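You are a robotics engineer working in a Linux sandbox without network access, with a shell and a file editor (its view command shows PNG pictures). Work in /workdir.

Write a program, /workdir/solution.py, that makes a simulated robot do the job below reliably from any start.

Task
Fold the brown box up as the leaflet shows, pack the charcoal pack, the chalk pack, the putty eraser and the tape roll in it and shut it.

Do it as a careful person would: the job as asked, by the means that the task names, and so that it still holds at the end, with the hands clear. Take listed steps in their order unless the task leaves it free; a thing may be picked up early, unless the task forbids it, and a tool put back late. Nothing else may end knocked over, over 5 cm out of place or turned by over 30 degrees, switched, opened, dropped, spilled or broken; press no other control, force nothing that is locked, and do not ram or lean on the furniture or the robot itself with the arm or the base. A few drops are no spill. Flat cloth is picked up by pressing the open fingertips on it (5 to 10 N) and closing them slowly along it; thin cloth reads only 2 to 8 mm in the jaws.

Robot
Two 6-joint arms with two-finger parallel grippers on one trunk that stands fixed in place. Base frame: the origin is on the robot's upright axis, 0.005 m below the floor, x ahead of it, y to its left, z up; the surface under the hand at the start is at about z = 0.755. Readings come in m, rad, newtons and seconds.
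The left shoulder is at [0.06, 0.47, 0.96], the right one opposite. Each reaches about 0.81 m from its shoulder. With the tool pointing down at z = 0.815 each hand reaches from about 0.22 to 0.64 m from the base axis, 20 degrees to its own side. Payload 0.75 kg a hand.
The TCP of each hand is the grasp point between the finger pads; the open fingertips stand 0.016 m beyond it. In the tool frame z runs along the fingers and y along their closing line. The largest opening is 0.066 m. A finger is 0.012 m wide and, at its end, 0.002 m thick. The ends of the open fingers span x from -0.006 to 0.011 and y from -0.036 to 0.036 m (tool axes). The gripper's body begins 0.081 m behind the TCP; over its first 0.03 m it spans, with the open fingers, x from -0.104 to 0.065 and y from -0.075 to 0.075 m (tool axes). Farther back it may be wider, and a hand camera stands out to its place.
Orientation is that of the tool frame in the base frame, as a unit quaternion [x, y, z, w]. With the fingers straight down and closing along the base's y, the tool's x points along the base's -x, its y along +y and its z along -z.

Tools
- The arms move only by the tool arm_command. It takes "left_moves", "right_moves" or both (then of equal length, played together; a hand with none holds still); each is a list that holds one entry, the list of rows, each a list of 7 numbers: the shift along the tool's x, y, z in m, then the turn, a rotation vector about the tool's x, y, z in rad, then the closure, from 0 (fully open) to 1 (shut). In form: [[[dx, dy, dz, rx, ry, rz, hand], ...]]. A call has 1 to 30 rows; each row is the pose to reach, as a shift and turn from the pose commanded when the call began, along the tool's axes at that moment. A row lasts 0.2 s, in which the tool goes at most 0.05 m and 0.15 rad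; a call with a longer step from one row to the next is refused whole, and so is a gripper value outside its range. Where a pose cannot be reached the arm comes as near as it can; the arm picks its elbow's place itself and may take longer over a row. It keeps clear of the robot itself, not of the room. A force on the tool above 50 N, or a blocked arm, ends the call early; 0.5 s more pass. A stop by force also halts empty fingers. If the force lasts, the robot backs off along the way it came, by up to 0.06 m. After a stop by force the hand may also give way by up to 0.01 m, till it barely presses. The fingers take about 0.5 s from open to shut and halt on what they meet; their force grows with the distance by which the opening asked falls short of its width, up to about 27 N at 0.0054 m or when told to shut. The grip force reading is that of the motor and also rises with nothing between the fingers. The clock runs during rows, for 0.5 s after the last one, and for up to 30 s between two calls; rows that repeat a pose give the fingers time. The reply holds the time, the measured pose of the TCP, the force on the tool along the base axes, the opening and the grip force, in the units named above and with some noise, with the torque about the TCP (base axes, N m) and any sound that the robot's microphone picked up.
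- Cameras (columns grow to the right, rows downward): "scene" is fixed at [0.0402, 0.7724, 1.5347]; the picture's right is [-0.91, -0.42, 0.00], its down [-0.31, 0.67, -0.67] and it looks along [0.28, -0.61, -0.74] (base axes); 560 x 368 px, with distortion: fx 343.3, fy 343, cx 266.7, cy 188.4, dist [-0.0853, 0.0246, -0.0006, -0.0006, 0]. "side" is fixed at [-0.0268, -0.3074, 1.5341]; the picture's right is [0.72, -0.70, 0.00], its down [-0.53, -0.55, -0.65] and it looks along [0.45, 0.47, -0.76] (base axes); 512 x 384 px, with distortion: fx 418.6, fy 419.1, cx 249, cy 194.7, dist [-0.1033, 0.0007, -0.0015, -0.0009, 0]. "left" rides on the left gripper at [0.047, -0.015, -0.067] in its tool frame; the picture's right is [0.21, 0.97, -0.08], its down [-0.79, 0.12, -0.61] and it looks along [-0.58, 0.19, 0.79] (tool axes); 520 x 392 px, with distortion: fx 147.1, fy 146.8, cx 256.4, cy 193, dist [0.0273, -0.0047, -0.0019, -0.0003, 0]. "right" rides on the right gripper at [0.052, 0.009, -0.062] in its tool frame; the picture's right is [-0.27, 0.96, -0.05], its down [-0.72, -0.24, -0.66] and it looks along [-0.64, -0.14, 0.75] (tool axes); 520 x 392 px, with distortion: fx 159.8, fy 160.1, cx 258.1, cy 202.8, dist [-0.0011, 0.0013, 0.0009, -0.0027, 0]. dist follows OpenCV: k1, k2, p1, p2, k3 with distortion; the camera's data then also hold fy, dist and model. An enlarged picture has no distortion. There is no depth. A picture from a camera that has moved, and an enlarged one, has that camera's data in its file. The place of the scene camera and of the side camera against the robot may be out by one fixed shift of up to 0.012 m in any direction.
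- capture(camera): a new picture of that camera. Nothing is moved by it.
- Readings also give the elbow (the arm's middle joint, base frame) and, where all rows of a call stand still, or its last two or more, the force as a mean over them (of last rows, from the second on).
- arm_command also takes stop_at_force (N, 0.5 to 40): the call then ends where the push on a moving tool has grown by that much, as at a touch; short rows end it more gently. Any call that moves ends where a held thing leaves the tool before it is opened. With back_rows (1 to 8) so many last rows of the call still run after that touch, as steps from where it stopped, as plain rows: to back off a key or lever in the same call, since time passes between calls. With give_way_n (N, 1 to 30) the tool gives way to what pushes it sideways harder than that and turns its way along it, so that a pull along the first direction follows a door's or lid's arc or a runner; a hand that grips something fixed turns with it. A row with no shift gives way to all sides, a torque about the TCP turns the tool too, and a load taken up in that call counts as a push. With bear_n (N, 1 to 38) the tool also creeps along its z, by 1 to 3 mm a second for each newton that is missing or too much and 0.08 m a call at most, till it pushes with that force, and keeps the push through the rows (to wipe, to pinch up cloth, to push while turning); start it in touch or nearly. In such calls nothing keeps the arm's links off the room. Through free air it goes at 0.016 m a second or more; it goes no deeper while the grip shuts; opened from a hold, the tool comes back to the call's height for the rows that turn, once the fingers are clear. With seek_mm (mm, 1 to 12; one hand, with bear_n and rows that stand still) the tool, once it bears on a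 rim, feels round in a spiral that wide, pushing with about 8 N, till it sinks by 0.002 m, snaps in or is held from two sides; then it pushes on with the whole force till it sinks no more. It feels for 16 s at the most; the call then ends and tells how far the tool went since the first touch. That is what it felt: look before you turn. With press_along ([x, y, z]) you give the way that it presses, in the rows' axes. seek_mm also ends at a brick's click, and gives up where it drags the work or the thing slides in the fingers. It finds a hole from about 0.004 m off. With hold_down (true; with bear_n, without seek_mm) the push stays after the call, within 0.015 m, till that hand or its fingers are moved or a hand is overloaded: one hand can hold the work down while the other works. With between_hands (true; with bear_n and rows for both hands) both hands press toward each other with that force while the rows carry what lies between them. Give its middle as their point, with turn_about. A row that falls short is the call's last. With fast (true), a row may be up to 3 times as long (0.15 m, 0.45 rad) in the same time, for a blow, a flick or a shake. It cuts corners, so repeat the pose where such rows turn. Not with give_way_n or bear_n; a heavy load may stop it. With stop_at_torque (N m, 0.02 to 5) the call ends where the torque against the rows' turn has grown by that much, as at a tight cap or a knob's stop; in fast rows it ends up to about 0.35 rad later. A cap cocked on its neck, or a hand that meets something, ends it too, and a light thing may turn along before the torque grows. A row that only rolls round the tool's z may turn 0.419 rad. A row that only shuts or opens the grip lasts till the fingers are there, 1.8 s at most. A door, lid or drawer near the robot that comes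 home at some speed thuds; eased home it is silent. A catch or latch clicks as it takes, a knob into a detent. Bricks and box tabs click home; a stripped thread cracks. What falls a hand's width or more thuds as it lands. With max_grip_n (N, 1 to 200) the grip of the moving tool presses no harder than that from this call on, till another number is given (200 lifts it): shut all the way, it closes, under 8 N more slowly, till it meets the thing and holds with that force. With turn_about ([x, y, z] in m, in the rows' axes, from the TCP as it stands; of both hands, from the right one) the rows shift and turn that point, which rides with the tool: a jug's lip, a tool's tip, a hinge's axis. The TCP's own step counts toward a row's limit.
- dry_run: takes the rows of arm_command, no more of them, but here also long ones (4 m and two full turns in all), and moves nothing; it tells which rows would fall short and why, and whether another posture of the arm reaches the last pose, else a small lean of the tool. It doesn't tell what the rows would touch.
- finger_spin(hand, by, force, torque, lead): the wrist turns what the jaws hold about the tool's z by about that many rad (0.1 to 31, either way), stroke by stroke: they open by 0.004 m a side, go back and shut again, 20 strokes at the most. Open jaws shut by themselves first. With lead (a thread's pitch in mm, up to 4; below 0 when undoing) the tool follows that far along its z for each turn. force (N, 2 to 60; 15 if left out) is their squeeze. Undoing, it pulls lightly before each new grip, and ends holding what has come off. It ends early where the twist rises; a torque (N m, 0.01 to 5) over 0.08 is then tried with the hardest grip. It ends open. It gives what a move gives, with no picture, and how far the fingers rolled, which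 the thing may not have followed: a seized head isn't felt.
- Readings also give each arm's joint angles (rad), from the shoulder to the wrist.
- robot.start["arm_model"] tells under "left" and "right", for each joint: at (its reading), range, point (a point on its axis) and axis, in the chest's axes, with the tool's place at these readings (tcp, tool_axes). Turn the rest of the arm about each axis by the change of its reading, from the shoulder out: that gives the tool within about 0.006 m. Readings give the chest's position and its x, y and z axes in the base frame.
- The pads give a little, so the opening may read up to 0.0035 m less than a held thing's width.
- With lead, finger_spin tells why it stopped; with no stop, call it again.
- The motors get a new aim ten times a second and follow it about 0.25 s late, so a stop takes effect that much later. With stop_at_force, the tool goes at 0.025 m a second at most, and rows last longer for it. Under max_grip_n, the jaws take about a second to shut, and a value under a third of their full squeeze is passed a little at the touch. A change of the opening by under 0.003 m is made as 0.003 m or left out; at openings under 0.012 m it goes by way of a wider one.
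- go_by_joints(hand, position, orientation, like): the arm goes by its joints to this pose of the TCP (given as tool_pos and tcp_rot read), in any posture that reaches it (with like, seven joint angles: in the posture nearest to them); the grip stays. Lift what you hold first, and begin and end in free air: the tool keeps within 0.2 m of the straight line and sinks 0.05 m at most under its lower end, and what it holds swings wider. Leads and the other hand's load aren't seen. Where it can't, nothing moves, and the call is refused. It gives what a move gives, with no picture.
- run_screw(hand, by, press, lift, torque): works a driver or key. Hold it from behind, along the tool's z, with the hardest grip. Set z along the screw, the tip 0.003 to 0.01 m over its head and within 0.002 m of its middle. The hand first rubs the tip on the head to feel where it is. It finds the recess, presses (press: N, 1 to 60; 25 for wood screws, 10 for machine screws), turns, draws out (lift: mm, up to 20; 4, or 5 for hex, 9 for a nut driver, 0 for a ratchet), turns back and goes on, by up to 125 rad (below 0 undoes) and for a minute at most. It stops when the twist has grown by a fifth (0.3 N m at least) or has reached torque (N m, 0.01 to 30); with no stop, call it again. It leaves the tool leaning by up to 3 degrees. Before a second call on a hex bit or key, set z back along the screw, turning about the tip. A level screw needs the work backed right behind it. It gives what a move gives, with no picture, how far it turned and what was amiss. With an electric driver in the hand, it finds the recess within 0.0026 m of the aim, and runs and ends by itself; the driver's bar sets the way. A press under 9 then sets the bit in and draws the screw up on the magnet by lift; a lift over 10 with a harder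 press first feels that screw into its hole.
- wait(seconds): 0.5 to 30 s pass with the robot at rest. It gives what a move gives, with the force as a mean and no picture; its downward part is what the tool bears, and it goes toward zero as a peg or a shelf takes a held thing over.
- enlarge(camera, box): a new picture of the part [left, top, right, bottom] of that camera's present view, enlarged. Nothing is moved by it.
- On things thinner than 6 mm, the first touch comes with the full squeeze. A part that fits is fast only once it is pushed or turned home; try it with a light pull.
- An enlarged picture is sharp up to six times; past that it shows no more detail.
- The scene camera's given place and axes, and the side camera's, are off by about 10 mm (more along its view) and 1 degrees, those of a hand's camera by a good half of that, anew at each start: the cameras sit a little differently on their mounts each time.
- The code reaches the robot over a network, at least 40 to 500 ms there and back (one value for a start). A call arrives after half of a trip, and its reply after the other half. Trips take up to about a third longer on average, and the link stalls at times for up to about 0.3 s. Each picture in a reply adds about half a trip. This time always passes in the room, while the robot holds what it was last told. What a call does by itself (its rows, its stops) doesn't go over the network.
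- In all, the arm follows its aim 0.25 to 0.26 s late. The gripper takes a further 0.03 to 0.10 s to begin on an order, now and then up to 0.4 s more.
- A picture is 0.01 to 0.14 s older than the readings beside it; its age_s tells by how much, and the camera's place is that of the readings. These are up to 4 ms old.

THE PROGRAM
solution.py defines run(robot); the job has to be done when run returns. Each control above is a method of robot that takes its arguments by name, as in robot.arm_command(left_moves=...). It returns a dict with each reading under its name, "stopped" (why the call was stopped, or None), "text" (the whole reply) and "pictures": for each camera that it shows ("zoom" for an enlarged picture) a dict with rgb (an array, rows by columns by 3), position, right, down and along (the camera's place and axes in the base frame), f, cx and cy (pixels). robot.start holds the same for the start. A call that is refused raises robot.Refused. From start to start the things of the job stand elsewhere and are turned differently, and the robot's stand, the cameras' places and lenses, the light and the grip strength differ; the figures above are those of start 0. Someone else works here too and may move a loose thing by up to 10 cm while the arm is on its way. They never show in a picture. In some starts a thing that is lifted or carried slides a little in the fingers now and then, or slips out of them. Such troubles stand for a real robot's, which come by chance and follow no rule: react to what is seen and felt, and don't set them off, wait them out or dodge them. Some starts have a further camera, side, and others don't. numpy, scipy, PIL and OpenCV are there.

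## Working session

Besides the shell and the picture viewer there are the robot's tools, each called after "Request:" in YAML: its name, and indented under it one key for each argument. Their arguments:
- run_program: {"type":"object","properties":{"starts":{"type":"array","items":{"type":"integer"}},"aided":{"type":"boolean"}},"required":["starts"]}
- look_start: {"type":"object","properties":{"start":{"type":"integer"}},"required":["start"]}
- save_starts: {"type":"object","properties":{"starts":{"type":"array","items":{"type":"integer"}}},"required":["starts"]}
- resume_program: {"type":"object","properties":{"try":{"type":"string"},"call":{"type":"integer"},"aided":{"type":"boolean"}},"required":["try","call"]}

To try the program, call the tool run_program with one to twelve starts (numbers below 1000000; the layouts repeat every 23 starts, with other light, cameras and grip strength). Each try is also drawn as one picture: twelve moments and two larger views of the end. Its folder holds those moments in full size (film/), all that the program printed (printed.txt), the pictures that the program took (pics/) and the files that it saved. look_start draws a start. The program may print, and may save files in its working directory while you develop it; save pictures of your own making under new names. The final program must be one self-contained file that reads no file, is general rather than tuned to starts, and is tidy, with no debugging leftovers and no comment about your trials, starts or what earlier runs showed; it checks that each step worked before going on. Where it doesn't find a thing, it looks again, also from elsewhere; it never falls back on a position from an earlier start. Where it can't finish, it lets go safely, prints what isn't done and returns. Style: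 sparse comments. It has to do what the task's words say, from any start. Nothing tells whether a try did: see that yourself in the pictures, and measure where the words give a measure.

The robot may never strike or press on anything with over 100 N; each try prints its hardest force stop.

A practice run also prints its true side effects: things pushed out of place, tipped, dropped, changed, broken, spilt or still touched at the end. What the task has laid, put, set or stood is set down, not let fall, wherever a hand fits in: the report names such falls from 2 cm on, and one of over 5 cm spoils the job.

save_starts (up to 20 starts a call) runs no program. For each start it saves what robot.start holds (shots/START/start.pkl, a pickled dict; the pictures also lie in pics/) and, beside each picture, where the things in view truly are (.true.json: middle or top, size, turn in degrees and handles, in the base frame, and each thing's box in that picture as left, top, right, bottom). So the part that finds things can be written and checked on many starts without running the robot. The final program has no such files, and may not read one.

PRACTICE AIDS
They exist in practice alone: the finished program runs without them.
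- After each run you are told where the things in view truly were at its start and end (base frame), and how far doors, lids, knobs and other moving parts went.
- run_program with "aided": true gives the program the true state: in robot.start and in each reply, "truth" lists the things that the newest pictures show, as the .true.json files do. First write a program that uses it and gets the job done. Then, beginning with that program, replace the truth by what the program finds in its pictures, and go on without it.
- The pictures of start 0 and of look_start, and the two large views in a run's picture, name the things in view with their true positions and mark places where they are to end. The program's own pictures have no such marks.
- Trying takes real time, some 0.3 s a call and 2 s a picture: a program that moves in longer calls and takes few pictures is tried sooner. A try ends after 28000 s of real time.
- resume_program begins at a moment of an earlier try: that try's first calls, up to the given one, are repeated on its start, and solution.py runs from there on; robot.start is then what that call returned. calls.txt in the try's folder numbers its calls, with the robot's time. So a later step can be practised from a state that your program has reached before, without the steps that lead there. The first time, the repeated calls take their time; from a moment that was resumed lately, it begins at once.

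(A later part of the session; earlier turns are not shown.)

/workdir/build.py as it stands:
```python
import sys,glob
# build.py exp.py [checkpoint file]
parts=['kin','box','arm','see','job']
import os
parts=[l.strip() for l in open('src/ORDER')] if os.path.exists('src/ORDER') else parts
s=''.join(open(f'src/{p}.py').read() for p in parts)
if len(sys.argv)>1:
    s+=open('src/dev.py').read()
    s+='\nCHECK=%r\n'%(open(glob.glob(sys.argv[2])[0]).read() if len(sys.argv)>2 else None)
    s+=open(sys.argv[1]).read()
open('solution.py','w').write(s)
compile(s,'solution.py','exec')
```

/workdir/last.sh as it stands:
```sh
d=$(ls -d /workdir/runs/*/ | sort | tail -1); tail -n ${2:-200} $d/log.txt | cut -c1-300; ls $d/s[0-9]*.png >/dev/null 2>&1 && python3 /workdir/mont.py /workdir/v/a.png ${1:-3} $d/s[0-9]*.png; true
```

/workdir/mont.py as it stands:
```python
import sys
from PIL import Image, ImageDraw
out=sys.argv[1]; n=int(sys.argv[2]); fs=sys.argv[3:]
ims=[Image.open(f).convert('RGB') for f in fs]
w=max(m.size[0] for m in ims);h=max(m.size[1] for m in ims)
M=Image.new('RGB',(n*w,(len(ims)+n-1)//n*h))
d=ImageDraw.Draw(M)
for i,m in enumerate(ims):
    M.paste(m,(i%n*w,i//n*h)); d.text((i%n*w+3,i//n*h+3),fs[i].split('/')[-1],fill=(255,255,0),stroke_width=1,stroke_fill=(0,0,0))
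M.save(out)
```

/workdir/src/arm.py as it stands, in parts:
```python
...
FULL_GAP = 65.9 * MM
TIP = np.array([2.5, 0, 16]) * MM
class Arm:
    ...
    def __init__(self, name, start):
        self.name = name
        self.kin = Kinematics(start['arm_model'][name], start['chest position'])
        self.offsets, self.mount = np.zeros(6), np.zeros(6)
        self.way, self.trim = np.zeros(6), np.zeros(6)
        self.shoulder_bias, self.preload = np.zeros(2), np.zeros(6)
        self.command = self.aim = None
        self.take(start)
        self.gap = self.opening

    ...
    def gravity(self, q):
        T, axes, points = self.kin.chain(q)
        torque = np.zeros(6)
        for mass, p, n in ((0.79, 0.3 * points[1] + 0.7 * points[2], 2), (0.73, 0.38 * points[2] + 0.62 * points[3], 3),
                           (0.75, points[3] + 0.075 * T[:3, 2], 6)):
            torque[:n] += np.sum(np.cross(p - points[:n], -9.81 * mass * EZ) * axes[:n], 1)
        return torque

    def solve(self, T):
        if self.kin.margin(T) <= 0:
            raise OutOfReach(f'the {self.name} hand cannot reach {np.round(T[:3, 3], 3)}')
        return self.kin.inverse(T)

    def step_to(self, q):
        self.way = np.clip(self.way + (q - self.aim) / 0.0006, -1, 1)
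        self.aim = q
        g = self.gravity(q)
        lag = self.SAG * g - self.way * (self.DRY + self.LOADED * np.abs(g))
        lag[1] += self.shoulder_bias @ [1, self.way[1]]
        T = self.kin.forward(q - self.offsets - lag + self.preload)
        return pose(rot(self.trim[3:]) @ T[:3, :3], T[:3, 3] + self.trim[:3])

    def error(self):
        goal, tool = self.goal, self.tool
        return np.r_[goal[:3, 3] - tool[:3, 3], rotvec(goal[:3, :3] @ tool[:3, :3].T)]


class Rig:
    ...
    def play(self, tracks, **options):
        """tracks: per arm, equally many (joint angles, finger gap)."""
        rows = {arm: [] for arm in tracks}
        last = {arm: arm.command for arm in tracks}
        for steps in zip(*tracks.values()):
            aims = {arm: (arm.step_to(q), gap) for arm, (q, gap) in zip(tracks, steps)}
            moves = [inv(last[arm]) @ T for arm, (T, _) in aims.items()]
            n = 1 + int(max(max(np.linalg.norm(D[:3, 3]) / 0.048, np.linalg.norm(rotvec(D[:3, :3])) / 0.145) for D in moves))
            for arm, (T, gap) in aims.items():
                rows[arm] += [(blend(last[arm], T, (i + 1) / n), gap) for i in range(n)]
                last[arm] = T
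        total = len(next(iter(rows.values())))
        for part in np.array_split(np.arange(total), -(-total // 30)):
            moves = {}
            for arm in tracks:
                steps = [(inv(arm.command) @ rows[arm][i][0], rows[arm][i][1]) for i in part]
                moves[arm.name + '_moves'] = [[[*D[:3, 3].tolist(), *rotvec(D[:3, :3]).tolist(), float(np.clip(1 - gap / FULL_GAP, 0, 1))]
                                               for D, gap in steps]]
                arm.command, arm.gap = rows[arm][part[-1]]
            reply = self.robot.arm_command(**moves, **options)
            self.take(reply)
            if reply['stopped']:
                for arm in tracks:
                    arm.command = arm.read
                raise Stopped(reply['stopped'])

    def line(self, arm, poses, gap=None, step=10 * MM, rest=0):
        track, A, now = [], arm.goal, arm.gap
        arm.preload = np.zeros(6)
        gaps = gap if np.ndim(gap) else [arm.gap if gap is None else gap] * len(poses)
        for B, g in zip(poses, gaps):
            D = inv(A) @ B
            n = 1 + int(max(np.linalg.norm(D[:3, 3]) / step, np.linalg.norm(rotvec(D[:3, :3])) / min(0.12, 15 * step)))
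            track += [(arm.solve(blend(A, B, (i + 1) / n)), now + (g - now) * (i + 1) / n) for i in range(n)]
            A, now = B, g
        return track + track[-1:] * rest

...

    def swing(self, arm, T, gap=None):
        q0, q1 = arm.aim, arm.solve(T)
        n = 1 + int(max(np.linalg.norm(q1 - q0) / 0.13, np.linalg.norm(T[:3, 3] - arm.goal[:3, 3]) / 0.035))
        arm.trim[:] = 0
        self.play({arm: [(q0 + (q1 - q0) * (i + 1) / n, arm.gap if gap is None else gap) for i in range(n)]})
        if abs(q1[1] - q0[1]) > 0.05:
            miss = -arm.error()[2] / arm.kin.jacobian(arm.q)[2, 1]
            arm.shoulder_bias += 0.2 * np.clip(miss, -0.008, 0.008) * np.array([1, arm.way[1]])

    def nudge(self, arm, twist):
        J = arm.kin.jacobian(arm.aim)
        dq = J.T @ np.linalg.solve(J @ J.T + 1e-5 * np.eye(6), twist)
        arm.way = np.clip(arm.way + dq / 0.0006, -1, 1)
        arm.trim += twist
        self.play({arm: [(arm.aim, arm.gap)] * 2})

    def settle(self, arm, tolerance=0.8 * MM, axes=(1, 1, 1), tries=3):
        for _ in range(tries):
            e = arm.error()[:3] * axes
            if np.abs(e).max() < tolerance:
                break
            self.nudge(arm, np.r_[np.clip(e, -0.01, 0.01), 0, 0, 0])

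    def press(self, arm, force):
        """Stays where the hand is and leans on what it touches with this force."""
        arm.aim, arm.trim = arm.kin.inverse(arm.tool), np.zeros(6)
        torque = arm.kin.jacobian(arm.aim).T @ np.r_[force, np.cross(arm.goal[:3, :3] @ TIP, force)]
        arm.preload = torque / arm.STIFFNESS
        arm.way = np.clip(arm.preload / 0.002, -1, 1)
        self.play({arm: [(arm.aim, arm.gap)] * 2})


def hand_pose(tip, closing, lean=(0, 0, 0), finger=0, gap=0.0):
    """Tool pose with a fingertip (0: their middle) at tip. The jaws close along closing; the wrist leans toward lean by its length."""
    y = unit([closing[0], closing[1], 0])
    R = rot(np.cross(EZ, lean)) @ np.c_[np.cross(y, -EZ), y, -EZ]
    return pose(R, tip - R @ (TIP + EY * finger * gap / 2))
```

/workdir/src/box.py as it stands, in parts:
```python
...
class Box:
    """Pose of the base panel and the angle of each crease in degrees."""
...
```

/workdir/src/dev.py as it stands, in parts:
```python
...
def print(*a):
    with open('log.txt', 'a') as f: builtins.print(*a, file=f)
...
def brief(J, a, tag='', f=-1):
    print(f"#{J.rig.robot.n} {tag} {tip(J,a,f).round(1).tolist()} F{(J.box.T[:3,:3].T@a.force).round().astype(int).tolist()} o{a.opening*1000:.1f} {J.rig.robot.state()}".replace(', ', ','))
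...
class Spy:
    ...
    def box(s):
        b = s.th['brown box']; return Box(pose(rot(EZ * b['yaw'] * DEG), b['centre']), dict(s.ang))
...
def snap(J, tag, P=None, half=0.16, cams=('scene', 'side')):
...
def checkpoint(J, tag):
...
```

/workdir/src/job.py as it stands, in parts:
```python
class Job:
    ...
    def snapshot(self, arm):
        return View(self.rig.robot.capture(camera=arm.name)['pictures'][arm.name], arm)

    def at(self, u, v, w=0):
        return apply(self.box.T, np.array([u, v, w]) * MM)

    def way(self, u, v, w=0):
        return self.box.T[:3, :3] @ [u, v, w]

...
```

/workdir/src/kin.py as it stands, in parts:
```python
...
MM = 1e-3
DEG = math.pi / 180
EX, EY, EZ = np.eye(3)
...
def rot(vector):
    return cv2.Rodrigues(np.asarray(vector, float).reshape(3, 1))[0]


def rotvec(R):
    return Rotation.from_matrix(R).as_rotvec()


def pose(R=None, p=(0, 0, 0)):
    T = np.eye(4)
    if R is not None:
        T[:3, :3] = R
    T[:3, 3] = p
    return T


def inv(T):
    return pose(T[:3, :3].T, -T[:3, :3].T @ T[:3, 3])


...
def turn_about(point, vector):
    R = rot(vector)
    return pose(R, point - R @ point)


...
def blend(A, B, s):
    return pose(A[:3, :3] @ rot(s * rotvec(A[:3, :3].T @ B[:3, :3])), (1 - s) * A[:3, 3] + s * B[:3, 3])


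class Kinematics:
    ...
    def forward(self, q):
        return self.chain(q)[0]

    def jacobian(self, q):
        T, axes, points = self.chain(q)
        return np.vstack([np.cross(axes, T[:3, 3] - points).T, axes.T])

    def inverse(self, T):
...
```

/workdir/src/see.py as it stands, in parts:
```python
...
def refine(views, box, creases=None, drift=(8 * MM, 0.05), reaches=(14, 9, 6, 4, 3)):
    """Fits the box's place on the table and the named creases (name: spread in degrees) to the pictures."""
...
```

```bash
cd /workdir
python3 - <<'E'
s=open('src/arm.py').read()
a=s.index("    def step_to"); b=s.index("    def error")
s=s[:a]+'''    def step_to(self, q, push):
        dq = (q - self.aim) / 0.0006
        torque = self.kin.jacobian(q).T @ np.r_[push, np.cross(self.kin.forward(q)[:3, :3] @ TIP, push)]
        preload = torque / self.STIFFNESS
        self.way = np.clip(self.way + dq + (preload - self.preload) / 0.004, -1, 1)
        self.aim, self.preload, self.push = q, preload, push
        g = self.gravity(q)
        lag = self.SAG * g - self.way * (self.DRY + self.LOADED * np.abs(g))
        lag[1] += self.shoulder_bias @ [1, self.way[1]]
        T = self.kin.forward(q - self.offsets - lag + preload)
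        return pose(rot(self.trim[3:]) @ T[:3, :3], T[:3, 3] + self.trim[:3])

    def halted(self):
        q = self.kin.inverse(self.read)
        self.command = self.kin.forward(q - self.SAG * self.gravity(q))
        self.aim, self.way = q + self.offsets, np.zeros(6)

'''+s[b:]
s=s.replace("self.shoulder_bias, self.preload = np.zeros(2), np.zeros(6)","self.shoulder_bias, self.preload, self.push = np.zeros(2), np.zeros(6), np.zeros(3)")
s=s.replace("{arm: (arm.step_to(q), gap) for arm, (q, gap) in zip(tracks, steps)}","{arm: (arm.step_to(q, push), gap) for arm, (q, gap, push) in zip(tracks, steps)}")
s=s.replace("(joint angles, finger gap)","(joint angles, finger gap, push)")
s=s.replace("arm.command = arm.read","arm.halted()")
a=s.index("    def line"); b=s.index("    def swing")
s=s[:a]+'''    def line(self, arm, poses, gap=None, step=10 * MM, rest=0, push=(0, 0, 0)):
        track, A, now, push = [], arm.goal, arm.gap, np.array(push, float)
        gaps = gap if np.ndim(gap) else [arm.gap if gap is None else gap] * len(poses)
        for B, g in zip(poses, gaps):
            D = inv(A) @ B
            n = 1 + int(max(np.linalg.norm(D[:3, 3]) / step, np.linalg.norm(rotvec(D[:3, :3])) / min(0.12, 15 * step)))
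            track += [(arm.solve(blend(A, B, (i + 1) / n)), now + (g - now) * (i + 1) / n, push) for i in range(n)]
            A, now = B, g
        return track + track[-1:] * rest

    def move(self, arm, poses, gap=None, step=10 * MM, rest=0, push=(0, 0, 0), **options):
        self.play({arm: self.line(arm, poses, gap, step, rest, push)}, **options)

'''+s[b:]
s=s.replace("arm.gap if gap is None else gap) for i in range(n)]})","arm.gap if gap is None else gap, np.zeros(3)) for i in range(n)]})")
s=s.replace("self.play({arm: [(arm.aim, arm.gap)] * 2})","self.play({arm: [(arm.aim, arm.gap, arm.push)] * 2})")
a=s.index("    def press"); b=s.index("def hand_pose")
s=s[:a].rstrip()+"\n\n\n"+s[b:]
open('src/arm.py','w').write(s)
E
cat > src/e2.py <<'E'
def experiment(J,rig,L,R,spy):
    for a in (L,R): a.preload=np.zeros(6);a.push=np.zeros(3)
    def b(tag,f=1): brief(J,L,f'{tag} g{spy.last.get("left_grip_force")}',f)
    # drag
    G=hand_pose(J.at(0,50,1.5),J.way(0,1)); up=lambda T,h: pose(None,EZ*h*MM)@T
    rig.swing(L,up(G,50),FULL_GAP); rig.move(L,[up(G,8)]); rig.move(L,[G],step=3*MM); rig.move(L,[G],push=-7*EZ,rest=1); b('pressed')
    goal=pose(None,[0.41,0.2,J.box.T[2,3]]); G2=goal@inv(J.box.T)@G
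    rig.move(L,[G2],push=-7*EZ,step=8*MM); b('dragged')
    rig.move(L,[up(G2,90)]); J.box=refine([J.snapshot(L)],Box(goal),reaches=(20,14,9,6,4,3)); print(J.box.T[:3,3]*1000,rotvec(J.box.T[:3,:3])/DEG); b('up')
    checkpoint(J,'d')
    def P(x,z,t,g,f=1): return hand_pose(J.at(-91.5+x,0,z),J.way(1,0),J.way(t,0)*DEG,f,g*MM)
    def A(r,a,t,g,f,off=0): return P(-r*math.cos(a*DEG)-off*math.sin(a*DEG),r*math.sin(a*DEG)-off*math.cos(a*DEG),t,g,f)
    g=50
    rig.swing(L,P(3,50,-2.5,g),g*MM); rig.move(L,[P(3,12,-2.5,g)]); rig.settle(L)
    J.box=refine([J.snapshot(L)],J.box)
    rig.move(L,[P(3,1.5,-2.5,g)],step=3*MM)
    F=-14*EZ
    rig.move(L,[L.goal],push=F,rest=1); b('press')
    rig.move(L,[P(3,1.5,-2.5,48)],0,push=F,rest=3,max_grip_n=9); b('squeeze')
    for t in (15,40,55): rig.move(L,[P(3,1.5,t,47)],0,push=F,step=4*MM); b(f'roll{t}')
    rig.move(L,[P(3,1.5,35,47)],0,push=F,step=4*MM); b('unroll')
    rig.move(L,[P(3,3,30,54)],54*MM,rest=2); b('off')
    a0=spy.ang['side',-1]
    rig.move(L,[A(50,a0,-25,30,-1,6)],30*MM); b('lean')
    rig.move(L,[A(28,a0,-25,30,-1,13)],30*MM,step=4*MM); b('under')
    for a,g in ((a0+10,16),(a0+20,10),(55,6),(58,3),(60,0)):
        rig.move(L,[A(24,a,-25,max(g,3),-1,1.5+g/3)],g*MM,step=2*MM,rest=1,max_grip_n=20); b(f'close{g}')
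    snap(J,'a',J.at(-110,0,20),0.07,('side','left'))
    for t in (0,25,40,55):
        rig.move(L,[A(24,t+85,t,3,-1,1.5)],step=3*MM); b(f'turn{t}')
    snap(J,'b',J.at(-80,0,20),0.07,('side','left'))
    checkpoint(J,'f')
    rig.move(L,[A(24,140,t,g,-1,1.5) for t,g in ((45,10),(30,18),(15,26),(0,34))],np.array([10,18,26,34])*MM,step=4*MM); b('handover',-1)
    for a in (150,160,170,178):
        rig.move(L,[A(24,a,-10,34,-1,1.5)],step=2*MM,push=-6*EZ,rest=1); b(f'press{a}',-1)
    for a in (150,130,110,90,70):
        rig.move(L,[A(24,a,-10,40,-1,1.5)],40*MM,step=2*MM); b(f'back{a}',-1)
E
python3 build.py src/e2.py 'runs/005*/ck_cal.txt'
```

```text
(no output)
```

Request:
resume_program:
  try: "005_start2"
  call: 27
  aided: true

```text
start 2: the program ran to its end; ended at 103 s after 21 calls; force stops 1, the hardest at 50 N; side effects: none; picture: runs/012_start2/film.png
truly, at the start (base frame, m): brown box middle [0.425, 0.055, 0.745], turned -12.0 degrees; charcoal pack middle [0.48, -0.273, 0.76], turned 85.0 degrees; brown box inside top [0.426, 0.057, 0.746], turned -12.0 degrees; chalk pack middle [0.393, -0.245, 0.76], turned -92.0 degrees; putty eraser middle [0.332, -0.24, 0.759], turned -142.0 degrees; tape roll middle [0.276, -0.197, 0.76], turned 174.0 degrees; brown box left side middle [0.314, 0.078, 0.745], turned to 0.0 degrees (shut 90.0, open 0.0); brown box left front ear middle [0.289, -0.041, 0.745], turned to -0.0 degrees (shut 90.0, open 0.0); brown box front wall middle [0.401, -0.062, 0.745], turned to -0.0 degrees (shut 90.0, open 0.0); brown box wall top middle [0.396, -0.087, 0.745], turned to 0.0 degrees (shut 90.0, open 0.0); brown box inner wall middle [0.391, -0.112, 0.745], turned to 0.0 degrees (shut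 90.0, open 0.0); brown box left back ear middle [0.338, 0.194, 0.745], turned to 0.0 degrees (shut 90.0, open 0.0); brown box back wall middle [0.45, 0.172, 0.745], turned to -0.0 degrees (shut 90.0, open 0.0); brown box right side middle [0.537, 0.032, 0.745], turned to 0.0 degrees (shut 90.0, open 0.0); red drape middle [0.322, -0.421, 0.762], its own corners [[0.293, -0.4, 0.744], [0.235, -0.459, 0.76], [0.382, -0.494, 0.744], [0.361, -0.339, 0.744]], 28% lying open; brown box right front ear middle [0.512, -0.087, 0.745], turned to -0.0 degrees (shut 90.0, open 0.0)
truly, at the end (base frame, m): brown box middle [0.427, 0.11, 0.745], turned -12.0 degrees; charcoal pack middle [0.48, -0.273, 0.76], turned 85.0 degrees; brown box inside top [0.427, 0.112, 0.746], turned -12.0 degrees; chalk pack middle [0.393, -0.245, 0.76], turned -92.0 degrees; putty eraser middle [0.332, -0.24, 0.759], turned -142.0 degrees; tape roll middle [0.276, -0.197, 0.76], turned 174.0 degrees; brown box left side middle [0.315, 0.134, 0.745], turned to 0.0 degrees (shut 90.0, open 0.0); brown box left back ear middle [0.34, 0.25, 0.745], turned to 1.3 degrees (shut 90.0, open 0.0); brown box back wall middle [0.452, 0.227, 0.745], turned to -0.0 degrees (shut 90.0, open 0.0); brown box left front ear middle [0.289, 0.015, 0.745], turned to 0.0 degrees (shut 90.0, open 0.0); brown box left lid wing middle [0.374, 0.363, 0.745], turned to 0.0 degrees (shut 90.0, open 0.0); brown box front wall middle [0.401, -0.006, 0.745], turned to 0.0 degrees (shut 90.0, open 0.0); brown box lid middle [0.476, 0.338, 0.745], turned to 0.0 degrees (shut 90.0, open 0.0); brown box wall top middle [0.396, -0.032, 0.745], turned to -0.0 degrees (shut 90.0, open 0.0); brown box inner wall middle [0.391, -0.057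, 0.745], turned to -0.0 degrees (shut 90.0, open 0.0); brown box right side middle [0.538, 0.086, 0.745], turned to 0.0 degrees (shut 90.0, open 0.0)
truly, parts that move: brown box left side turns from 90 (shut) to 0 (open) degrees: 0 at the start, -0.1 to 0 on the way, 0 at the end; brown box left front ear turns from 90 (shut) to 0 (open) degrees: -0 at the start, -0 to -0 on the way, 0 at the end; brown box front wall turns from 90 (shut) to 0 (open) degrees: -0 at the start, -0 to -0 on the way, 0 at the end; brown box wall top turns from 90 (shut) to 0 (open) degrees: 0 at the start, 0 to 0 on the way, -0 at the end; brown box inner wall turns from 90 (shut) to 0 (open) degrees: 0 at the start, 0 to 0 on the way, -0 at the end; brown box left back ear turns from 90 (shut) to 0 (open) degrees: 0 at the start, 0 to 1.4 on the way, 1.3 at the end; brown box back wall turns from 90 (shut) to 0 (open) degrees: -0 at the start, -0 to -0 on the way, -0 at the end; brown box right side turns from 90 (shut) to 0 (open) degrees: 0 at the start, 0 to 0 on the way, 0 at the end
```

```bash
cd /workdir && ./last.sh 2
```

```text
#31 pressed g0.1 [-0.5,82.9,2.4] F[-14,10,13] o65.9 box [425,55,745] -12 t0 
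#32 dragged g0.0 [-59.9,216.5,2.0] F[15,-9,-2] o65.2 box [415,115,745] -11 t0 
[425.  195.8 744.5] [0.  0.  1.5]
#34 up gNone [-12.4,88.0,91.6] F[-1,0,-10] o65.9 box [415,116,745] -11 t0 
CHECKPOINT d call 34
#40 press g0.1 [-87.0,-0.3,4.1] F[5,-4,30] o50.0 box [417,114,745] -11 t0 
#41 squeeze g5.9 [-100.1,-0.4,2.8] F[-13,9,30] o37.1 box [417,114,745] -11 t0 
#42 roll15 g9.8 [-107.9,0.5,2.4] F[-7,8,9] o0.0 box [414,114,745] -11 t0 
#43 roll40 g10.5 [-103.5,1.3,2.9] F[-13,10,5] o0.0 box [416,115,745] -11 t0 
#44 roll55 g10.0 [-98.0,-1.6,8.0] F[-20,13,14] o0.0 box [416,115,745] -11 t0 
#45 unroll g9.9 [-103.9,1.0,2.9] F[15,-11,-8] o0.0 box [415,115,745] -11 t0 
#46 off g0.0 [-87.3,-0.1,3.6] F[14,-12,-9] o53.6 box [427,110,745] -12 t0 
#47 lean g0.0 [-112.3,1.2,12.0] F[-5,6,25] o28.4 box [427,110,745] -12 t0 
  #48 ! stops so far: 1, the hardest at 50 N | stopped in row 4 (left hand): the force on the tool passed its limit at 50 N (the readings are from after the stop); the commanded pose is now the measured one
J.rig.right, spy)
         ~~~~~~~~~~^^^^^^^^^^^^^^^^^^^^^^^^^^^^^^^^^^^^^^^^
  File "solution.py", line 749, in experiment
    rig.move(L,[A(28,a0,-25,30,-1,13)],30*MM,step=4*MM); b('under')
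    ~~~~~~~~^^^^^^^^^^^^^^^^^^^^^^^^^^^^^^^^^^^^^^^^^^^
  File "solution.py", line 408, in move
    self.play({arm: self.line(arm, poses, gap, step, rest, push)}, **options)
    ~~~~~~~~~^^^^^^^^^^^^^^^^^^^^^^^^^^^^^^^^^^^^^^^^^^^^^^^^^^^^^^^^^^^^^^^^
  File "solution.py", line 395, in play
    raise Stopped(reply['stopped'])
<run_path>.Stopped: stopped in row 4 (left hand): the force on the tool passed its limit at 50 N (the readings are from after the stop); the commanded pose is now the measured one

CHECKPOINT end call 48
```

```bash
cd /workdir && python3 - <<'E'
s=open('src/e2.py').read()
s=s.replace("""rig.move(L,[G2],push=-7*EZ,step=8*MM); b('dragged')
""","""for k in range(1,7): rig.move(L,[blend(G,G2,k/6)],push=-15*EZ,step=5*MM); b('dragged')
    goal=spy.box().T
""").replace("push=-7*EZ,rest=1","push=-15*EZ,rest=1")
open('src/e2.py','w').write(s)
E
python3 build.py src/e2.py 'runs/005*/ck_cal.txt'
```

```text
(no output)
```

Request:
resume_program:
  try: "005_start2"
  call: 27
  aided: true

```text
start 2: the program ran to its end; ended at 149 s after 48 calls; force stops 0; side effects: none; picture: runs/013_start2/film.png
truly, at the start (base frame, m): brown box middle [0.425, 0.055, 0.745], turned -12.0 degrees; charcoal pack middle [0.48, -0.273, 0.76], turned 85.0 degrees; brown box inside top [0.426, 0.057, 0.746], turned -12.0 degrees; chalk pack middle [0.393, -0.245, 0.76], turned -92.0 degrees; putty eraser middle [0.332, -0.24, 0.759], turned -142.0 degrees; tape roll middle [0.276, -0.197, 0.76], turned 174.0 degrees; brown box left side middle [0.314, 0.078, 0.745], turned to 0.0 degrees (shut 90.0, open 0.0); brown box left front ear middle [0.289, -0.041, 0.745], turned to -0.0 degrees (shut 90.0, open 0.0); brown box front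 wall middle [0.401, -0.062, 0.745], turned to -0.0 degrees (shut 90.0, open 0.0); brown box wall top middle [0.396, -0.087, 0.745], turned to 0.0 degrees (shut 90.0, open 0.0); brown box inner wall middle [0.391, -0.112, 0.745], turned to 0.0 degrees (shut 90.0, open 0.0); brown box left back ear middle [0.338, 0.194, 0.745], turned to 0.0 degrees (shut 90.0, open 0.0); brown box back wall middle [0.45, 0.172, 0.745], turned to -0.0 degrees (shut 90.0, open 0.0); brown box right side middle [0.537, 0.032, 0.745], turned to 0.0 degrees (shut 90.0, open 0.0); red drape middle [0.322, -0.421, 0.762], its own corners [[0.293, -0.4, 0.744], [0.235, -0.459, 0.76], [0.382, -0.494, 0.744], [0.361, -0.339, 0.744]], 28% lying open; brown box right front ear middle [0.512, -0.087, 0.745], turned to -0.0 degrees (shut 90.0, open 0.0)
truly, at the end (base frame, m): brown box middle [0.408, 0.164, 0.745], turned -9.0 degrees; charcoal pack middle [0.48, -0.273, 0.76], turned 85.0 degrees; brown box inside top [0.408, 0.165, 0.746], turned -9.0 degrees; chalk pack middle [0.393, -0.245, 0.76], turned -92.0 degrees; putty eraser middle [0.332, -0.24, 0.759], turned -142.0 degrees; tape roll middle [0.276, -0.197, 0.76], turned 174.0 degrees; brown box left side middle [0.298, 0.181, 0.756], turned to 28.5 degrees (shut 90.0, open 0.0); brown box left front ear middle [0.279, 0.061, 0.756], turned to 0.0 degrees (shut 90.0, open 0.0); brown box left back ear middle [0.317, 0.298, 0.756], turned to 0.0 degrees (shut 90.0, open 0.0); brown box front wall middle [0.39, 0.046, 0.745], turned to 0.0 degrees (shut 90.0, open 0.0); brown box back wall middle [0.427, 0.281, 0.745], turned to 0.0 degrees (shut 90.0, open 0.0); brown box wall top middle [0.385, 0.02, 0.745], turned to 0.0 degrees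 (shut 90.0, open 0.0); brown box inner wall middle [0.382, -0.005, 0.745], turned to -0.0 degrees (shut 90.0, open 0.0); brown box right side middle [0.521, 0.146, 0.745], turned to 0.0 degrees (shut 90.0, open 0.0); brown box left lid wing middle [0.342, 0.413, 0.745], turned to 0.0 degrees (shut 90.0, open 0.0); brown box right front ear middle [0.502, 0.026, 0.745], turned to 0.0 degrees (shut 90.0, open 0.0)
truly, parts that move: brown box left side turns from 90 (shut) to 0 (open) degrees: 0 at the start, 0 to 60.8 on the way, 28.5 at the end; brown box left front ear turns from 90 (shut) to 0 (open) degrees: -0 at the start, -0 to -0 on the way, 0 at the end; brown box front wall turns from 90 (shut) to 0 (open) degrees: -0 at the start, -0 to -0 on the way, 0 at the end; brown box wall top turns from 90 (shut) to 0 (open) degrees: 0 at the start, 0 to 0 on the way, 0 at the end; brown box inner wall turns from 90 (shut) to 0 (open) degrees: 0 at the start, 0 to 0 on the way, -0 at the end; brown box left back ear turns from 90 (shut) to 0 (open) degrees: 0 at the start, 0 to 0 on the way, 0 at the end; brown box back wall turns from 90 (shut) to 0 (open) degrees: -0 at the start, -0 to 0.1 on the way, 0 at the end; brown box right side turns from 90 (shut) to 0 (open) degrees: 0 at the start, 0 to 0 on the way, 0 at the end
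```

```bash
cd /workdir && ./last.sh 2
```

```text
#31 pressed g0.1 [-0.7,83.1,2.3] F[-1,1,21] o65.9 box [425,55,745] -12 t0 
#32 dragged g0.0 [-12.3,100.9,1.9] F[18,-16,4] o64.8 box [420,69,745] -11 t0 
#33 dragged g0.1 [-22.6,123.5,2.3] F[17,-14,3] o64.8 box [416,90,745] -11 t0 
#34 dragged g0.1 [-32.1,146.0,2.0] F[16,-14,3] o64.8 box [413,108,745] -10 t0 
#35 dragged g0.1 [-41.5,168.7,1.9] F[15,-13,6] o64.8 box [409,128,745] -10 t0 
#36 dragged g0.1 [-51.6,192.3,2.3] F[14,-12,4] o64.8 box [406,148,745] -10 t0 
#37 dragged g0.1 [-61.0,214.3,2.0] F[14,-11,4] o64.8 box [404,165,745] -9 t0 
[402.2 165.4 745. ] [ 0.   0.  -9.3]
#39 up gNone [-11.3,118.2,90.4] F[-2,-1,-9] o65.9 box [404,165,745] -9 t0 
CHECKPOINT d call 39
#44 press g0.2 [-88.4,0.1,1.5] F[8,-8,18] o50.0 box [404,165,745] -9 t0 
#45 squeeze g8.0 [-88.5,-0.1,1.4] F[-9,4,16] o48.2 box [404,165,745] -9 t0 
#46 roll15 g8.1 [-88.1,0.3,1.7] F[-15,9,20] o47.5 box [404,165,745] -9 t0 s-=19
#47 roll40 g7.4 [-87.8,-0.2,2.3] F[-23,13,28] o45.4 box [404,165,745] -9 t0 s-=45
#48 roll55 g7.5 [-87.1,-0.7,2.6] F[-26,16,31] o44.3 box [404,165,745] -9 t0 s-=61
#49 unroll g9.0 [-87.9,-1.4,2.5] F[9,-5,9] o43.6 box [407,164,745] -9 t0 s-=37
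#50 off g0.1 [-88.1,1.1,3.3] F[15,-9,-8] o54.4 box [408,164,745] -9 t0 s-=28
  #51 ! left hand out of reach, approached as far as the arm can: row 8 (row 8: the arm would meet the robot's body; short by 0.002 m and 0.052 rad)
#51 lean g0.1 [-110.5,0.2,29.5] F[9,-11,-8] o30.2 box [408,164,745] -9 t0 s-=28
  #52 ! left hand out of reach, approached as far as the arm can: row 1 (row 1: the arm would meet the robot's body; short by 0.013 m and 0.017 rad)
#52 under g0.0 [-110.2,-0.3,29.8] F[6,-9,-6] o30.2 box [408,164,745] -9 t0 s-=28
#53 close16 g0.0 [-113.4,-2.7,42.9] F[3,-3,-10] o16.2 box [408,164,745] -9 t0 s-=28
#54 close10 g0.1 [-116.1,-1.0,44.7] F[-1,1,-10] o10.1 box [408,164,745] -9 t0 s-=28
#55 close6 g0.2 [-117.0,-0.9,45.6] F[-1,-2,-9] o6.1 box [408,164,745] -9 t0 s-=28
#56 close3 g0.0 [-117.2,-1.1,45.7] F[0,0,-9] o2.9 box [408,164,745] -9 t0 s-=28
#57 close0 g16.7 [-117.5,-1.6,46.0] F[-1,1,-10] o0.0 box [408,164,745] -9 t0 s-=28
#60 turn0 g17.7 [-109.5,-1.0,48.4] F[-11,8,2] o0.0 box [408,164,745] -9 t0 s-=28
#61 turn25 g17.8 [-99.7,-2.0,47.1] F[-15,8,3] o0.0 box [408,164,745] -9 t0 s-=28
#62 turn40 g17.1 [-94.4,-1.2,44.0] F[-17,9,4] o0.0 box [408,164,745] -9 t0 s-=28
#63 turn55 g17.5 [-89.9,-1.8,40.7] F[-21,10,5] o0.0 box [408,164,745] -9 t0 s-=28
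CHECKPOINT f call 65
#66 handover g0.2 [-88.4,-2.5,41.5] F[15,-9,-6] o32.4 box [408,164,745] -9 t0 s-=28
#67 press150 g0.2 [-90.4,1.3,33.8] F[12,-11,-6] o32.4 box [408,164,745] -9 t0 s-=28
#68 press160 g0.2 [-88.3,0.9,27.9] F[-9,7,4] o32.4 box [408,164,745] -9 t0 s-=28
#69 press170 g0.1 [-88.5,1.1,24.6] F[-10,7,5] o32.4 box [408,164,745] -9 t0 s-=28
#70 press178 g0.0 [-88.0,1.6,20.3] F[-11,7,5] o32.4 box [408,164,745] -9 t0 s-=28
#71 back150 g0.1 [-87.2,-2.3,37.7] F[11,-8,-9] o38.5 box [408,164,745] -9 t0 s-=28
#72 back130 g0.1 [-92.4,-2.0,43.9] F[11,-10,-7] o38.5 box [408,164,745] -9 t0 s-=28
#73 back110 g0.0 [-98.8,-1.1,48.3] F[12,-8,-8] o38.5 box [408,164,745] -9 t0 s-=28
#74 back90 g0.1 [-105.5,-2.5,50.2] F[12,-8,-8] o38.5 box [408,164,745] -9 t0 s-=28
#75 back70 g0.0 [-115.0,-1.0,48.9] F[11,-10,-6] o38.5 box [408,164,745] -9 t0 s-=28
CHECKPOINT end call 75
```

```bash
cd /workdir && cp src/e2.py src/e3.py && cat > src/e2.py <<'E'
def experiment(J,rig,L,R,spy):
    first=True
    for y in (0.15,0.45):
      for name,cl in (('cam-y',(1,0)),('cam+y',(-1,0)),('cam-x',(0,1)),('cam+x',(0.3,-1))):
        out=[]
        for t in (0,15,25,35,45,55):
            xs=np.arange(0.43,0.195,-0.008)
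            Ts=[hand_pose(np.array([x,y,0.755]),cl,-EX*t*DEG) for x in xs]
            rows=[[*(inv(L.command)@T)[:3,3].tolist(),*rotvec((inv(L.command)@T)[:3,:3]).tolist(),0.6] for T in Ts]
            try: r=spy.r.dry_run(left_moves=[rows])
            except spy.Refused as e: out.append(str(e)[:60]); continue
            if first: print({k:v for k,v in r.items() if k!='truth'}); first=False
            m=re.search(r'rows? (\d+)',r['text'])
            out.append(f"{t}:{xs[int(m.group(1))-1]:.3f}{'b' if 'body' in r['text'] else '?'}" if m else f'{t}:ok')
        print(y,name,Ts[0][:3,0].round(1),' '.join(out))
    print(spy.start['arm_model']['left'])
E
python3 build.py src/e2.py 'runs/013*/ck_d.txt'
```

```text
(no output)
```

Request:
resume_program:
  try: "013_start2"
  call: 39
  aided: true

```text
start 2: the program ran to its end; ended at 101 s after 48 calls; force stops 0; side effects: none; picture: runs/014_start2/film.png
truly, at the start (base frame, m): brown box middle [0.425, 0.055, 0.745], turned -12.0 degrees; charcoal pack middle [0.48, -0.273, 0.76], turned 85.0 degrees; brown box inside top [0.426, 0.057, 0.746], turned -12.0 degrees; chalk pack middle [0.393, -0.245, 0.76], turned -92.0 degrees; putty eraser middle [0.332, -0.24, 0.759], turned -142.0 degrees; tape roll middle [0.276, -0.197, 0.76], turned 174.0 degrees; brown box left side middle [0.314, 0.078, 0.745], turned to 0.0 degrees (shut 90.0, open 0.0); brown box left front ear middle [0.289, -0.041, 0.745], turned to -0.0 degrees (shut 90.0, open 0.0); brown box front wall middle [0.401, -0.062, 0.745], turned to -0.0 degrees (shut 90.0, open 0.0); brown box wall top middle [0.396, -0.087, 0.745], turned to 0.0 degrees (shut 90.0, open 0.0); brown box inner wall middle [0.391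, -0.112, 0.745], turned to 0.0 degrees (shut 90.0, open 0.0); brown box left back ear middle [0.338, 0.194, 0.745], turned to 0.0 degrees (shut 90.0, open 0.0); brown box back wall middle [0.45, 0.172, 0.745], turned to -0.0 degrees (shut 90.0, open 0.0); brown box right side middle [0.537, 0.032, 0.745], turned to 0.0 degrees (shut 90.0, open 0.0); red drape middle [0.322, -0.421, 0.762], its own corners [[0.293, -0.4, 0.744], [0.235, -0.459, 0.76], [0.382, -0.494, 0.744], [0.361, -0.339, 0.744]], 28% lying open; brown box right front ear middle [0.512, -0.087, 0.745], turned to -0.0 degrees (shut 90.0, open 0.0)
truly, at the end (base frame, m): brown box middle [0.404, 0.165, 0.745], turned -9.0 degrees; charcoal pack middle [0.48, -0.273, 0.76], turned 85.0 degrees; brown box inside top [0.404, 0.167, 0.746], turned -9.0 degrees; chalk pack middle [0.393, -0.245, 0.76], turned -92.0 degrees; putty eraser middle [0.332, -0.24, 0.759], turned -142.0 degrees; tape roll middle [0.276, -0.197, 0.76], turned 174.0 degrees; brown box back wall middle [0.423, 0.283, 0.745], turned to -0.0 degrees (shut 90.0, open 0.0); brown box left back ear middle [0.311, 0.301, 0.745], turned to 0.0 degrees (shut 90.0, open 0.0); brown box right back ear middle [0.535, 0.264, 0.745], turned to 0.0 degrees (shut 90.0, open 0.0); brown box left side middle [0.291, 0.184, 0.745], turned to 0.0 degrees (shut 90.0, open 0.0); brown box right side middle [0.517, 0.147, 0.745], turned to 0.0 degrees (shut 90.0, open 0.0); brown box lid middle [0.441, 0.395, 0.745], turned to 0.0 degrees (shut 90.0, open 0.0); brown box left lid wing middle [0.339, 0.415, 0.745], turned to 0.0 degrees (shut 90.0, open 0.0); brown box right lid wing middle [0.545, 0.382, 0.745], turned to 0.0 degrees (shut 90.0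, open 0.0); brown box front wall middle [0.385, 0.047, 0.745], turned to 0.0 degrees (shut 90.0, open 0.0); brown box wall top middle [0.381, 0.022, 0.745], turned to 0.0 degrees (shut 90.0, open 0.0)
truly, parts that move: brown box left side turns from 90 (shut) to 0 (open) degrees: 0 at the start, 0 to 0 on the way, 0 at the end; brown box left front ear turns from 90 (shut) to 0 (open) degrees: -0 at the start, -0 to -0 on the way, -0 at the end; brown box front wall turns from 90 (shut) to 0 (open) degrees: -0 at the start, -0 to -0 on the way, 0 at the end; brown box wall top turns from 90 (shut) to 0 (open) degrees: 0 at the start, 0 to 0 on the way, 0 at the end; brown box inner wall turns from 90 (shut) to 0 (open) degrees: 0 at the start, 0 to 0 on the way, 0 at the end; brown box left back ear turns from 90 (shut) to 0 (open) degrees: 0 at the start, 0 to 0 on the way, 0 at the end; brown box back wall turns from 90 (shut) to 0 (open) degrees: -0 at the start, -0 to -0 on the way, -0 at the end; brown box right side turns from 90 (shut) to 0 (open) degrees: 0 at the start, 0 to 0 on the way, 0 at the end
```

```bash
cd /workdir && cut -c1-1500 runs/014*/log.txt
```

```text
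{'stopped': None, 'text': "left hand would fall short: row 26, 27, 28, 29, 30 (row 26: the arm would meet the robot's body; short by 0.008 m and 0.0 rad; no clear posture reaches the last pose from here)", 'left hand would fall short': "row 26, 27, 28, 29, 30 (row 26: the arm would meet the robot's body; short by 0.008 m and 0.0 rad; no clear posture reaches the last pose from here)", 'pictures': {}}
0.15 cam-y [0. 1. 0.] 0:0.230b 15:0.270b 25:0.286b 35:0.302b 45:0.302b 55:0.342b
0.15 cam+y [ 0. -1.  0.] 0:0.230b 15:0.270b 25:0.382? 35:0.430? 45:0.430? 55:0.430?
0.15 cam-x [-0.6  0.  -0.8] 0:0.198b 15:0.254b 25:0.270b 35:0.278b 45:0.286b 55:0.342b
0.15 cam+x [0.5 0.3 0.8] 0:0.214b 15:0.302b 25:0.334b 35:0.342b 45:0.350b 55:0.350b
0.45 cam-y [0. 1. 0.] 0:0.238b 15:0.270b 25:0.286b 35:0.302b 45:0.318b 55:0.358b
0.45 cam+y [ 0. -1.  0.] 0:0.238b 15:0.270b 25:0.430? 35:0.430? 45:0.430? 55:0.430?
0.45 cam-x [-0.6  0.  -0.8] 0:0.222b 15:0.254b 25:0.430? 35:0.430? 45:0.430? 55:0.430?
0.45 cam+x [0.5 0.3 0.8] 0:0.270b 15:0.310b 25:0.334b 35:0.342b 45:0.350b 55:0.358b
{'at': [0.98053, 0.6723, 0.0, 0.72588, -0.00017, 1.75912, 0.97843], 'range': [[-3.05433, 3.05433], [-1.81514, 1.22173], [0.0, 0.0], [0.03491, 3.10669], [-3.05433, 3.05433], [-1.8326, 2.19911], [-3.05433, 3.05433]], 'point': [[0.06, 0.47, -0.048], [0.06, 0.47, 0.0], [0.06, 0.47, 0.0], [0.1899, 0.2761, 0.1976], [0.2996, 0.1124, 0.232], [0.3544, 0.0305, 0.2491], [0.3535, 0.0319, 0.1444]], 'axis': [[0.0, 0.0, -1.0], [0.8308, 0.5566, 0.0], [0.0, 0.0, 0.0], [0.8308, 0.5566, 0.0], [-0.5483, 0.8185, -0.1717], [0.8308, 0.5566, 0.0002], [0.0086, -0.0132, 0.9999]], 'slides': [False, False, False, False, False, False, False], 'tcp': [0.3528, 0.0332, 0.0494], 'tool_axes': [[-1.0, 0.0012, 0.0079], [0.0014, 0.9999, 0.0132], [-0.0079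, 0.0132, -0.9999]]}
CHECKPOINT end call 39
```

```bash
cd /workdir
cat > src/e2.py <<'E'
def experiment(J,rig,L,R,spy):
    def b(tag,f=1): brief(J,L,f'{tag} g{spy.last.get("left_grip_force")}',f)
    def P(x,z,t,g,f=1): return hand_pose(J.at(-91.5+x,0,z),J.way(1,0),J.way(t,0)*DEG,f,g*MM)
    def A(r,a,t,g,f,off=0): return P(-r*math.cos(a*DEG)-off*math.sin(a*DEG),r*math.sin(a*DEG)-off*math.cos(a*DEG),t,g,f)
    g=50
    rig.swing(L,P(3,50,-2.5,g),g*MM); rig.move(L,[P(3,12,-2.5,g)]); rig.settle(L)
    J.box=refine([J.snapshot(L)],J.box)
    rig.move(L,[P(3,1.5,-2.5,g)],step=3*MM)
    F=-14*EZ
    rig.move(L,[L.goal],push=F,rest=1)
    rig.move(L,[P(3,1.5,-2.5,48)],0,push=F,rest=3,max_grip_n=9); b('squeeze')
    rig.move(L,[P(3,1.5,55,45)],0,push=F,step=4*MM); b(f'roll')
    rig.move(L,[P(3,1.5,42,45)],0,push=F,step=4*MM); b('unroll')
    rig.move(L,[P(3,3,40,52)],52*MM,rest=2); b('off')
    J.box=spy.box()
    rig.move(L,[P(3,4,-2.5,48)],48*MM); b('upright')
    rig.move(L,[P(3,1.5,-2.5,42)],42*MM); rig.move(L,[L.goal],push=F,rest=1); b('press')
    rig.move(L,[P(3,1.5,-2.5,38)],0,push=F,rest=3,max_grip_n=9); b('squeeze'); g=L.opening/MM
    rig.move(L,[P(3,1.5,55,g)],0,push=F,step=4*MM); b(f'roll')
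    rig.move(L,[P(3,1.5,25,g)],0,push=F,step=4*MM); b('unroll')
    rig.move(L,[P(3,3,22,g+8)],(g+8)*MM,rest=2); b('off')
    J.box=spy.box()
    rig.move(L,[P(3,12,-15,42)],42*MM); b('lean')
    for g in (30,24,18,12,6,0):
        rig.move(L,[P(0,9,-15,max(g,3))],g*MM,step=2*MM,rest=1,max_grip_n=20); b(f'close{g}')
    snap(J,'a',J.at(-110,0,20),0.07,('side','left'))
    J.box=spy.box(); T0=L.goal
    for t in (0,25,40,55):
        rig.move(L,[turn_about(J.at(-91.5,0,0),J.way(0,t+15)*DEG)@T0],step=3*MM); b(f'turn{t}')
    snap(J,'b',J.at(-80,0,20),0.07,('side','left'))
    checkpoint(J,'f')
    for t in (40,20,0):
        rig.move(L,[turn_about(J.at(-91.5,0,0),J.way(0,t+15)*DEG)@T0],step=3*MM); b(f'turn{t}')
    rig.move(L,[L.goal],30*MM,rest=3); b('open')
    J.box=spy.box(); a0=spy.ang['side',-1]
    rig.move(L,[A(30,a0,a0-90,30,0)]);rig.move(L,[L.goal],0,rest=5,max_grip_n=200); b('grip')
    for t in (0,25,40,55):
        rig.move(L,[A(30,t+83,t,3,0)],step=3*MM); b(f'turn{t}')
    rig.move(L,[A(30,138,t,g,-1,1.5) for t,g in ((45,10),(30,18),(15,26),(0,34))],np.array([10,18,26,34])*MM,step=4*MM); b('handover',-1)
    for a in (150,160,170,178):
        rig.move(L,[A(30,a,0,34,-1,1.5)],step=2*MM,push=-6*EZ,rest=1); b(f'press{a}',-1)
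    for a in (150,130,110,90,70):
        rig.move(L,[A(30,a,0,40,-1,1.5)],40*MM,step=2*MM); b(f'back{a}',-1)
E
python3 build.py src/e2.py 'runs/013*/ck_d.txt'
```

```text
(no output)
```

Request:
resume_program:
  try: "013_start2"
  call: 39
  aided: true

```text
start 2: the program ran to its end; ended at 126 s after 22 calls; force stops 0; side effects: kit box left side is still touched; picture: runs/015_start2/film.png
truly, at the start (base frame, m): brown box middle [0.425, 0.055, 0.745], turned -12.0 degrees; charcoal pack middle [0.48, -0.273, 0.76], turned 85.0 degrees; brown box inside top [0.426, 0.057, 0.746], turned -12.0 degrees; chalk pack middle [0.393, -0.245, 0.76], turned -92.0 degrees; putty eraser middle [0.332, -0.24, 0.759], turned -142.0 degrees; tape roll middle [0.276, -0.197, 0.76], turned 174.0 degrees; brown box left side middle [0.314, 0.078, 0.745], turned to 0.0 degrees (shut 90.0, open 0.0); brown box left front ear middle [0.289, -0.041, 0.745], turned to -0.0 degrees (shut 90.0, open 0.0); brown box front wall middle [0.401, -0.062, 0.745], turned to -0.0 degrees (shut 90.0, open 0.0); brown box wall top middle [0.396, -0.087, 0.745], turned to 0.0 degrees (shut 90.0, open 0.0); brown box inner wall middle [0.391, -0.112, 0.745], turned to 0.0 degrees (shut 90.0, open 0.0); brown box left back ear middle [0.338, 0.194, 0.745], turned to 0.0 degrees (shut 90.0, open 0.0); brown box back wall middle [0.45, 0.172, 0.745], turned to -0.0 degrees (shut 90.0, open 0.0); brown box right side middle [0.537, 0.032, 0.745], turned to 0.0 degrees (shut 90.0, open 0.0); red drape middle [0.322, -0.421, 0.762], its own corners [[0.293, -0.4, 0.744], [0.235, -0.459, 0.76], [0.382, -0.494, 0.744], [0.361, -0.339, 0.744]], 28% lying open;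 brown box right front ear middle [0.512, -0.087, 0.745], turned to -0.0 degrees (shut 90.0, open 0.0)
truly, at the end (base frame, m): brown box middle [0.415, 0.163, 0.745], turned -8.0 degrees; charcoal pack middle [0.48, -0.273, 0.76], turned 85.0 degrees; brown box inside top [0.415, 0.164, 0.746], turned -8.0 degrees; chalk pack middle [0.393, -0.245, 0.76], turned -92.0 degrees; putty eraser middle [0.332, -0.24, 0.759], turned -142.0 degrees; tape roll middle [0.276, -0.197, 0.76], turned 174.0 degrees; brown box left side middle [0.314, 0.177, 0.765], turned to 63.9 degrees (shut 90.0, open 0.0); brown box left back ear middle [0.332, 0.295, 0.765], turned to 0.0 degrees (shut 90.0, open 0.0); brown box left front ear middle [0.297, 0.057, 0.765], turned to 0.0 degrees (shut 90.0, open 0.0); brown box front wall middle [0.397, 0.045, 0.745], turned to 0.0 degrees (shut 90.0, open 0.0); brown box back wall middle [0.432, 0.281, 0.745], turned to -0.0 degrees (shut 90.0, open 0.0); brown box wall top middle [0.393, 0.019, 0.745], turned to 0.0 degrees (shut 90.0, open 0.0); brown box inner wall middle [0.39, -0.006, 0.745], turned to -0.0 degrees (shut 90.0, open 0.0); brown box right side middle [0.528, 0.146, 0.745], turned to 0.1 degrees (shut 90.0, open 0.0); brown box left lid wing middle [0.346, 0.412, 0.745], turned to 0.0 degrees (shut 90.0, open 0.0); brown box right back ear middle [0.545, 0.263, 0.745], turned to 0.0 degrees (shut 90.0, open 0.0)
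truly, parts that move: brown box left side turns from 90 (shut) to 0 (open) degrees: 0 at the start, 0 to 91.9 on the way, 63.9 at the end; brown box left front ear turns from 90 (shut) to 0 (open) degrees: -0 at the start, -0 to -0 on the way, 0 at the end; brown box front wall turns from 90 (shut) to 0 (open) degrees: -0 at the start, -0 to 0.1 on the way, 0 at the end; brown box wall top turns from 90 (shut) to 0 (open) degrees: 0 at the start, 0 to 0 on the way, 0 at the end; brown box inner wall turns from 90 (shut) to 0 (open) degrees: 0 at the start, 0 to 0 on the way, -0 at the end; brown box left back ear turns from 90 (shut) to 0 (open) degrees: 0 at the start, 0 to 0 on the way, 0 at the end; brown box back wall turns from 90 (shut) to 0 (open) degrees: -0 at the start, -0 to -0 on the way, -0 at the end; brown box right side turns from 90 (shut) to 0 (open) degrees: 0 at the start, 0 to 0.1 on the way, 0.1 at the end
```

```bash
cd /workdir && ./last.sh 2
```

```text
#45 squeeze g8.9 [-88.5,0.4,1.5] F[-8,5,16] o48.2 box [404,165,745] -9 t0 
#46 roll g7.9 [-87.3,-0.4,2.8] F[-29,18,32] o43.9 box [404,165,745] -9 t0 s-=61
#47 unroll g9.1 [-86.8,-1.6,2.4] F[8,-3,10] o44.3 box [406,164,745] -9 t0 s-=46
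#48 off g0.0 [-87.4,0.2,4.1] F[17,-9,-10] o52.2 box [408,164,745] -9 t0 s-=29
#49 upright g0.2 [-87.7,0.5,4.1] F[11,-9,-8] o49.0 box [408,164,745] -9 t0 s-=29
#51 press g0.3 [-88.7,-0.4,1.4] F[5,-7,18] o42.5 box [408,164,745] -9 t0 s-=29
#52 squeeze g8.0 [-89.1,-0.3,1.4] F[-9,6,18] o40.7 box [408,164,745] -9 t0 s-=29
#53 roll g7.2 [-87.3,-0.9,3.5] F[-23,14,26] o33.8 box [408,163,745] -9 t0 s-=92
#54 unroll g8.2 [-93.4,-0.5,5.3] F[8,-5,8] o31.3 box [408,163,745] -9 t0 s-=60
#55 off g0.0 [-89.3,1.1,3.8] F[15,-8,-9] o48.2 box [409,163,745] -9 t0 s-=46
#56 lean g0.0 [-88.2,0.1,12.1] F[11,-10,-8] o42.5 box [409,163,745] -9 t0 s-=46
#57 close30 g0.0 [-91.3,0.3,8.7] F[-7,6,6] o30.2 box [409,163,745] -9 t0 s-=46
#58 close24 g0.0 [-91.7,1.2,8.8] F[-9,8,4] o24.5 box [409,163,745] -9 t0 s-=46
#59 close18 g0.0 [-92.3,-0.2,9.1] F[-9,8,5] o18.0 box [414,163,745] -8 t0 s-=46
#60 close12 g0.1 [-89.1,-0.1,10.5] F[0,2,6] o12.2 box [417,162,746] -8 t1 s-=54
  #61 ! stopped in row 3 (left hand): the held thing left the tool; the commanded pose is now the measured one
rig, J.rig.left, J.rig.right, spy)
         ~~~~~~~~~~^^^^^^^^^^^^^^^^^^^^^^^^^^^^^^^^^^^^^^^^
  File "solution.py", line 749, in experiment
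    rig.move(L,[P(0,9,-15,max(g,3))],g*MM,step=2*MM,rest=1,max_grip_n=20); b(f'close{g}')
    ~~~~~~~~^^^^^^^^^^^^^^^^^^^^^^^^^^^^^^^^^^^^^^^^^^^^^^^^^^^^^^^^^^^^^
  File "solution.py", line 408, in move
    self.play({arm: self.line(arm, poses, gap, step, rest, push)}, **options)
    ~~~~~~~~~^^^^^^^^^^^^^^^^^^^^^^^^^^^^^^^^^^^^^^^^^^^^^^^^^^^^^^^^^^^^^^^^
  File "solution.py", line 395, in play
    raise Stopped(reply['stopped'])
<run_path>.Stopped: stopped in row 3 (left hand): the held thing left the tool; the commanded pose is now the measured one

CHECKPOINT end call 61
```

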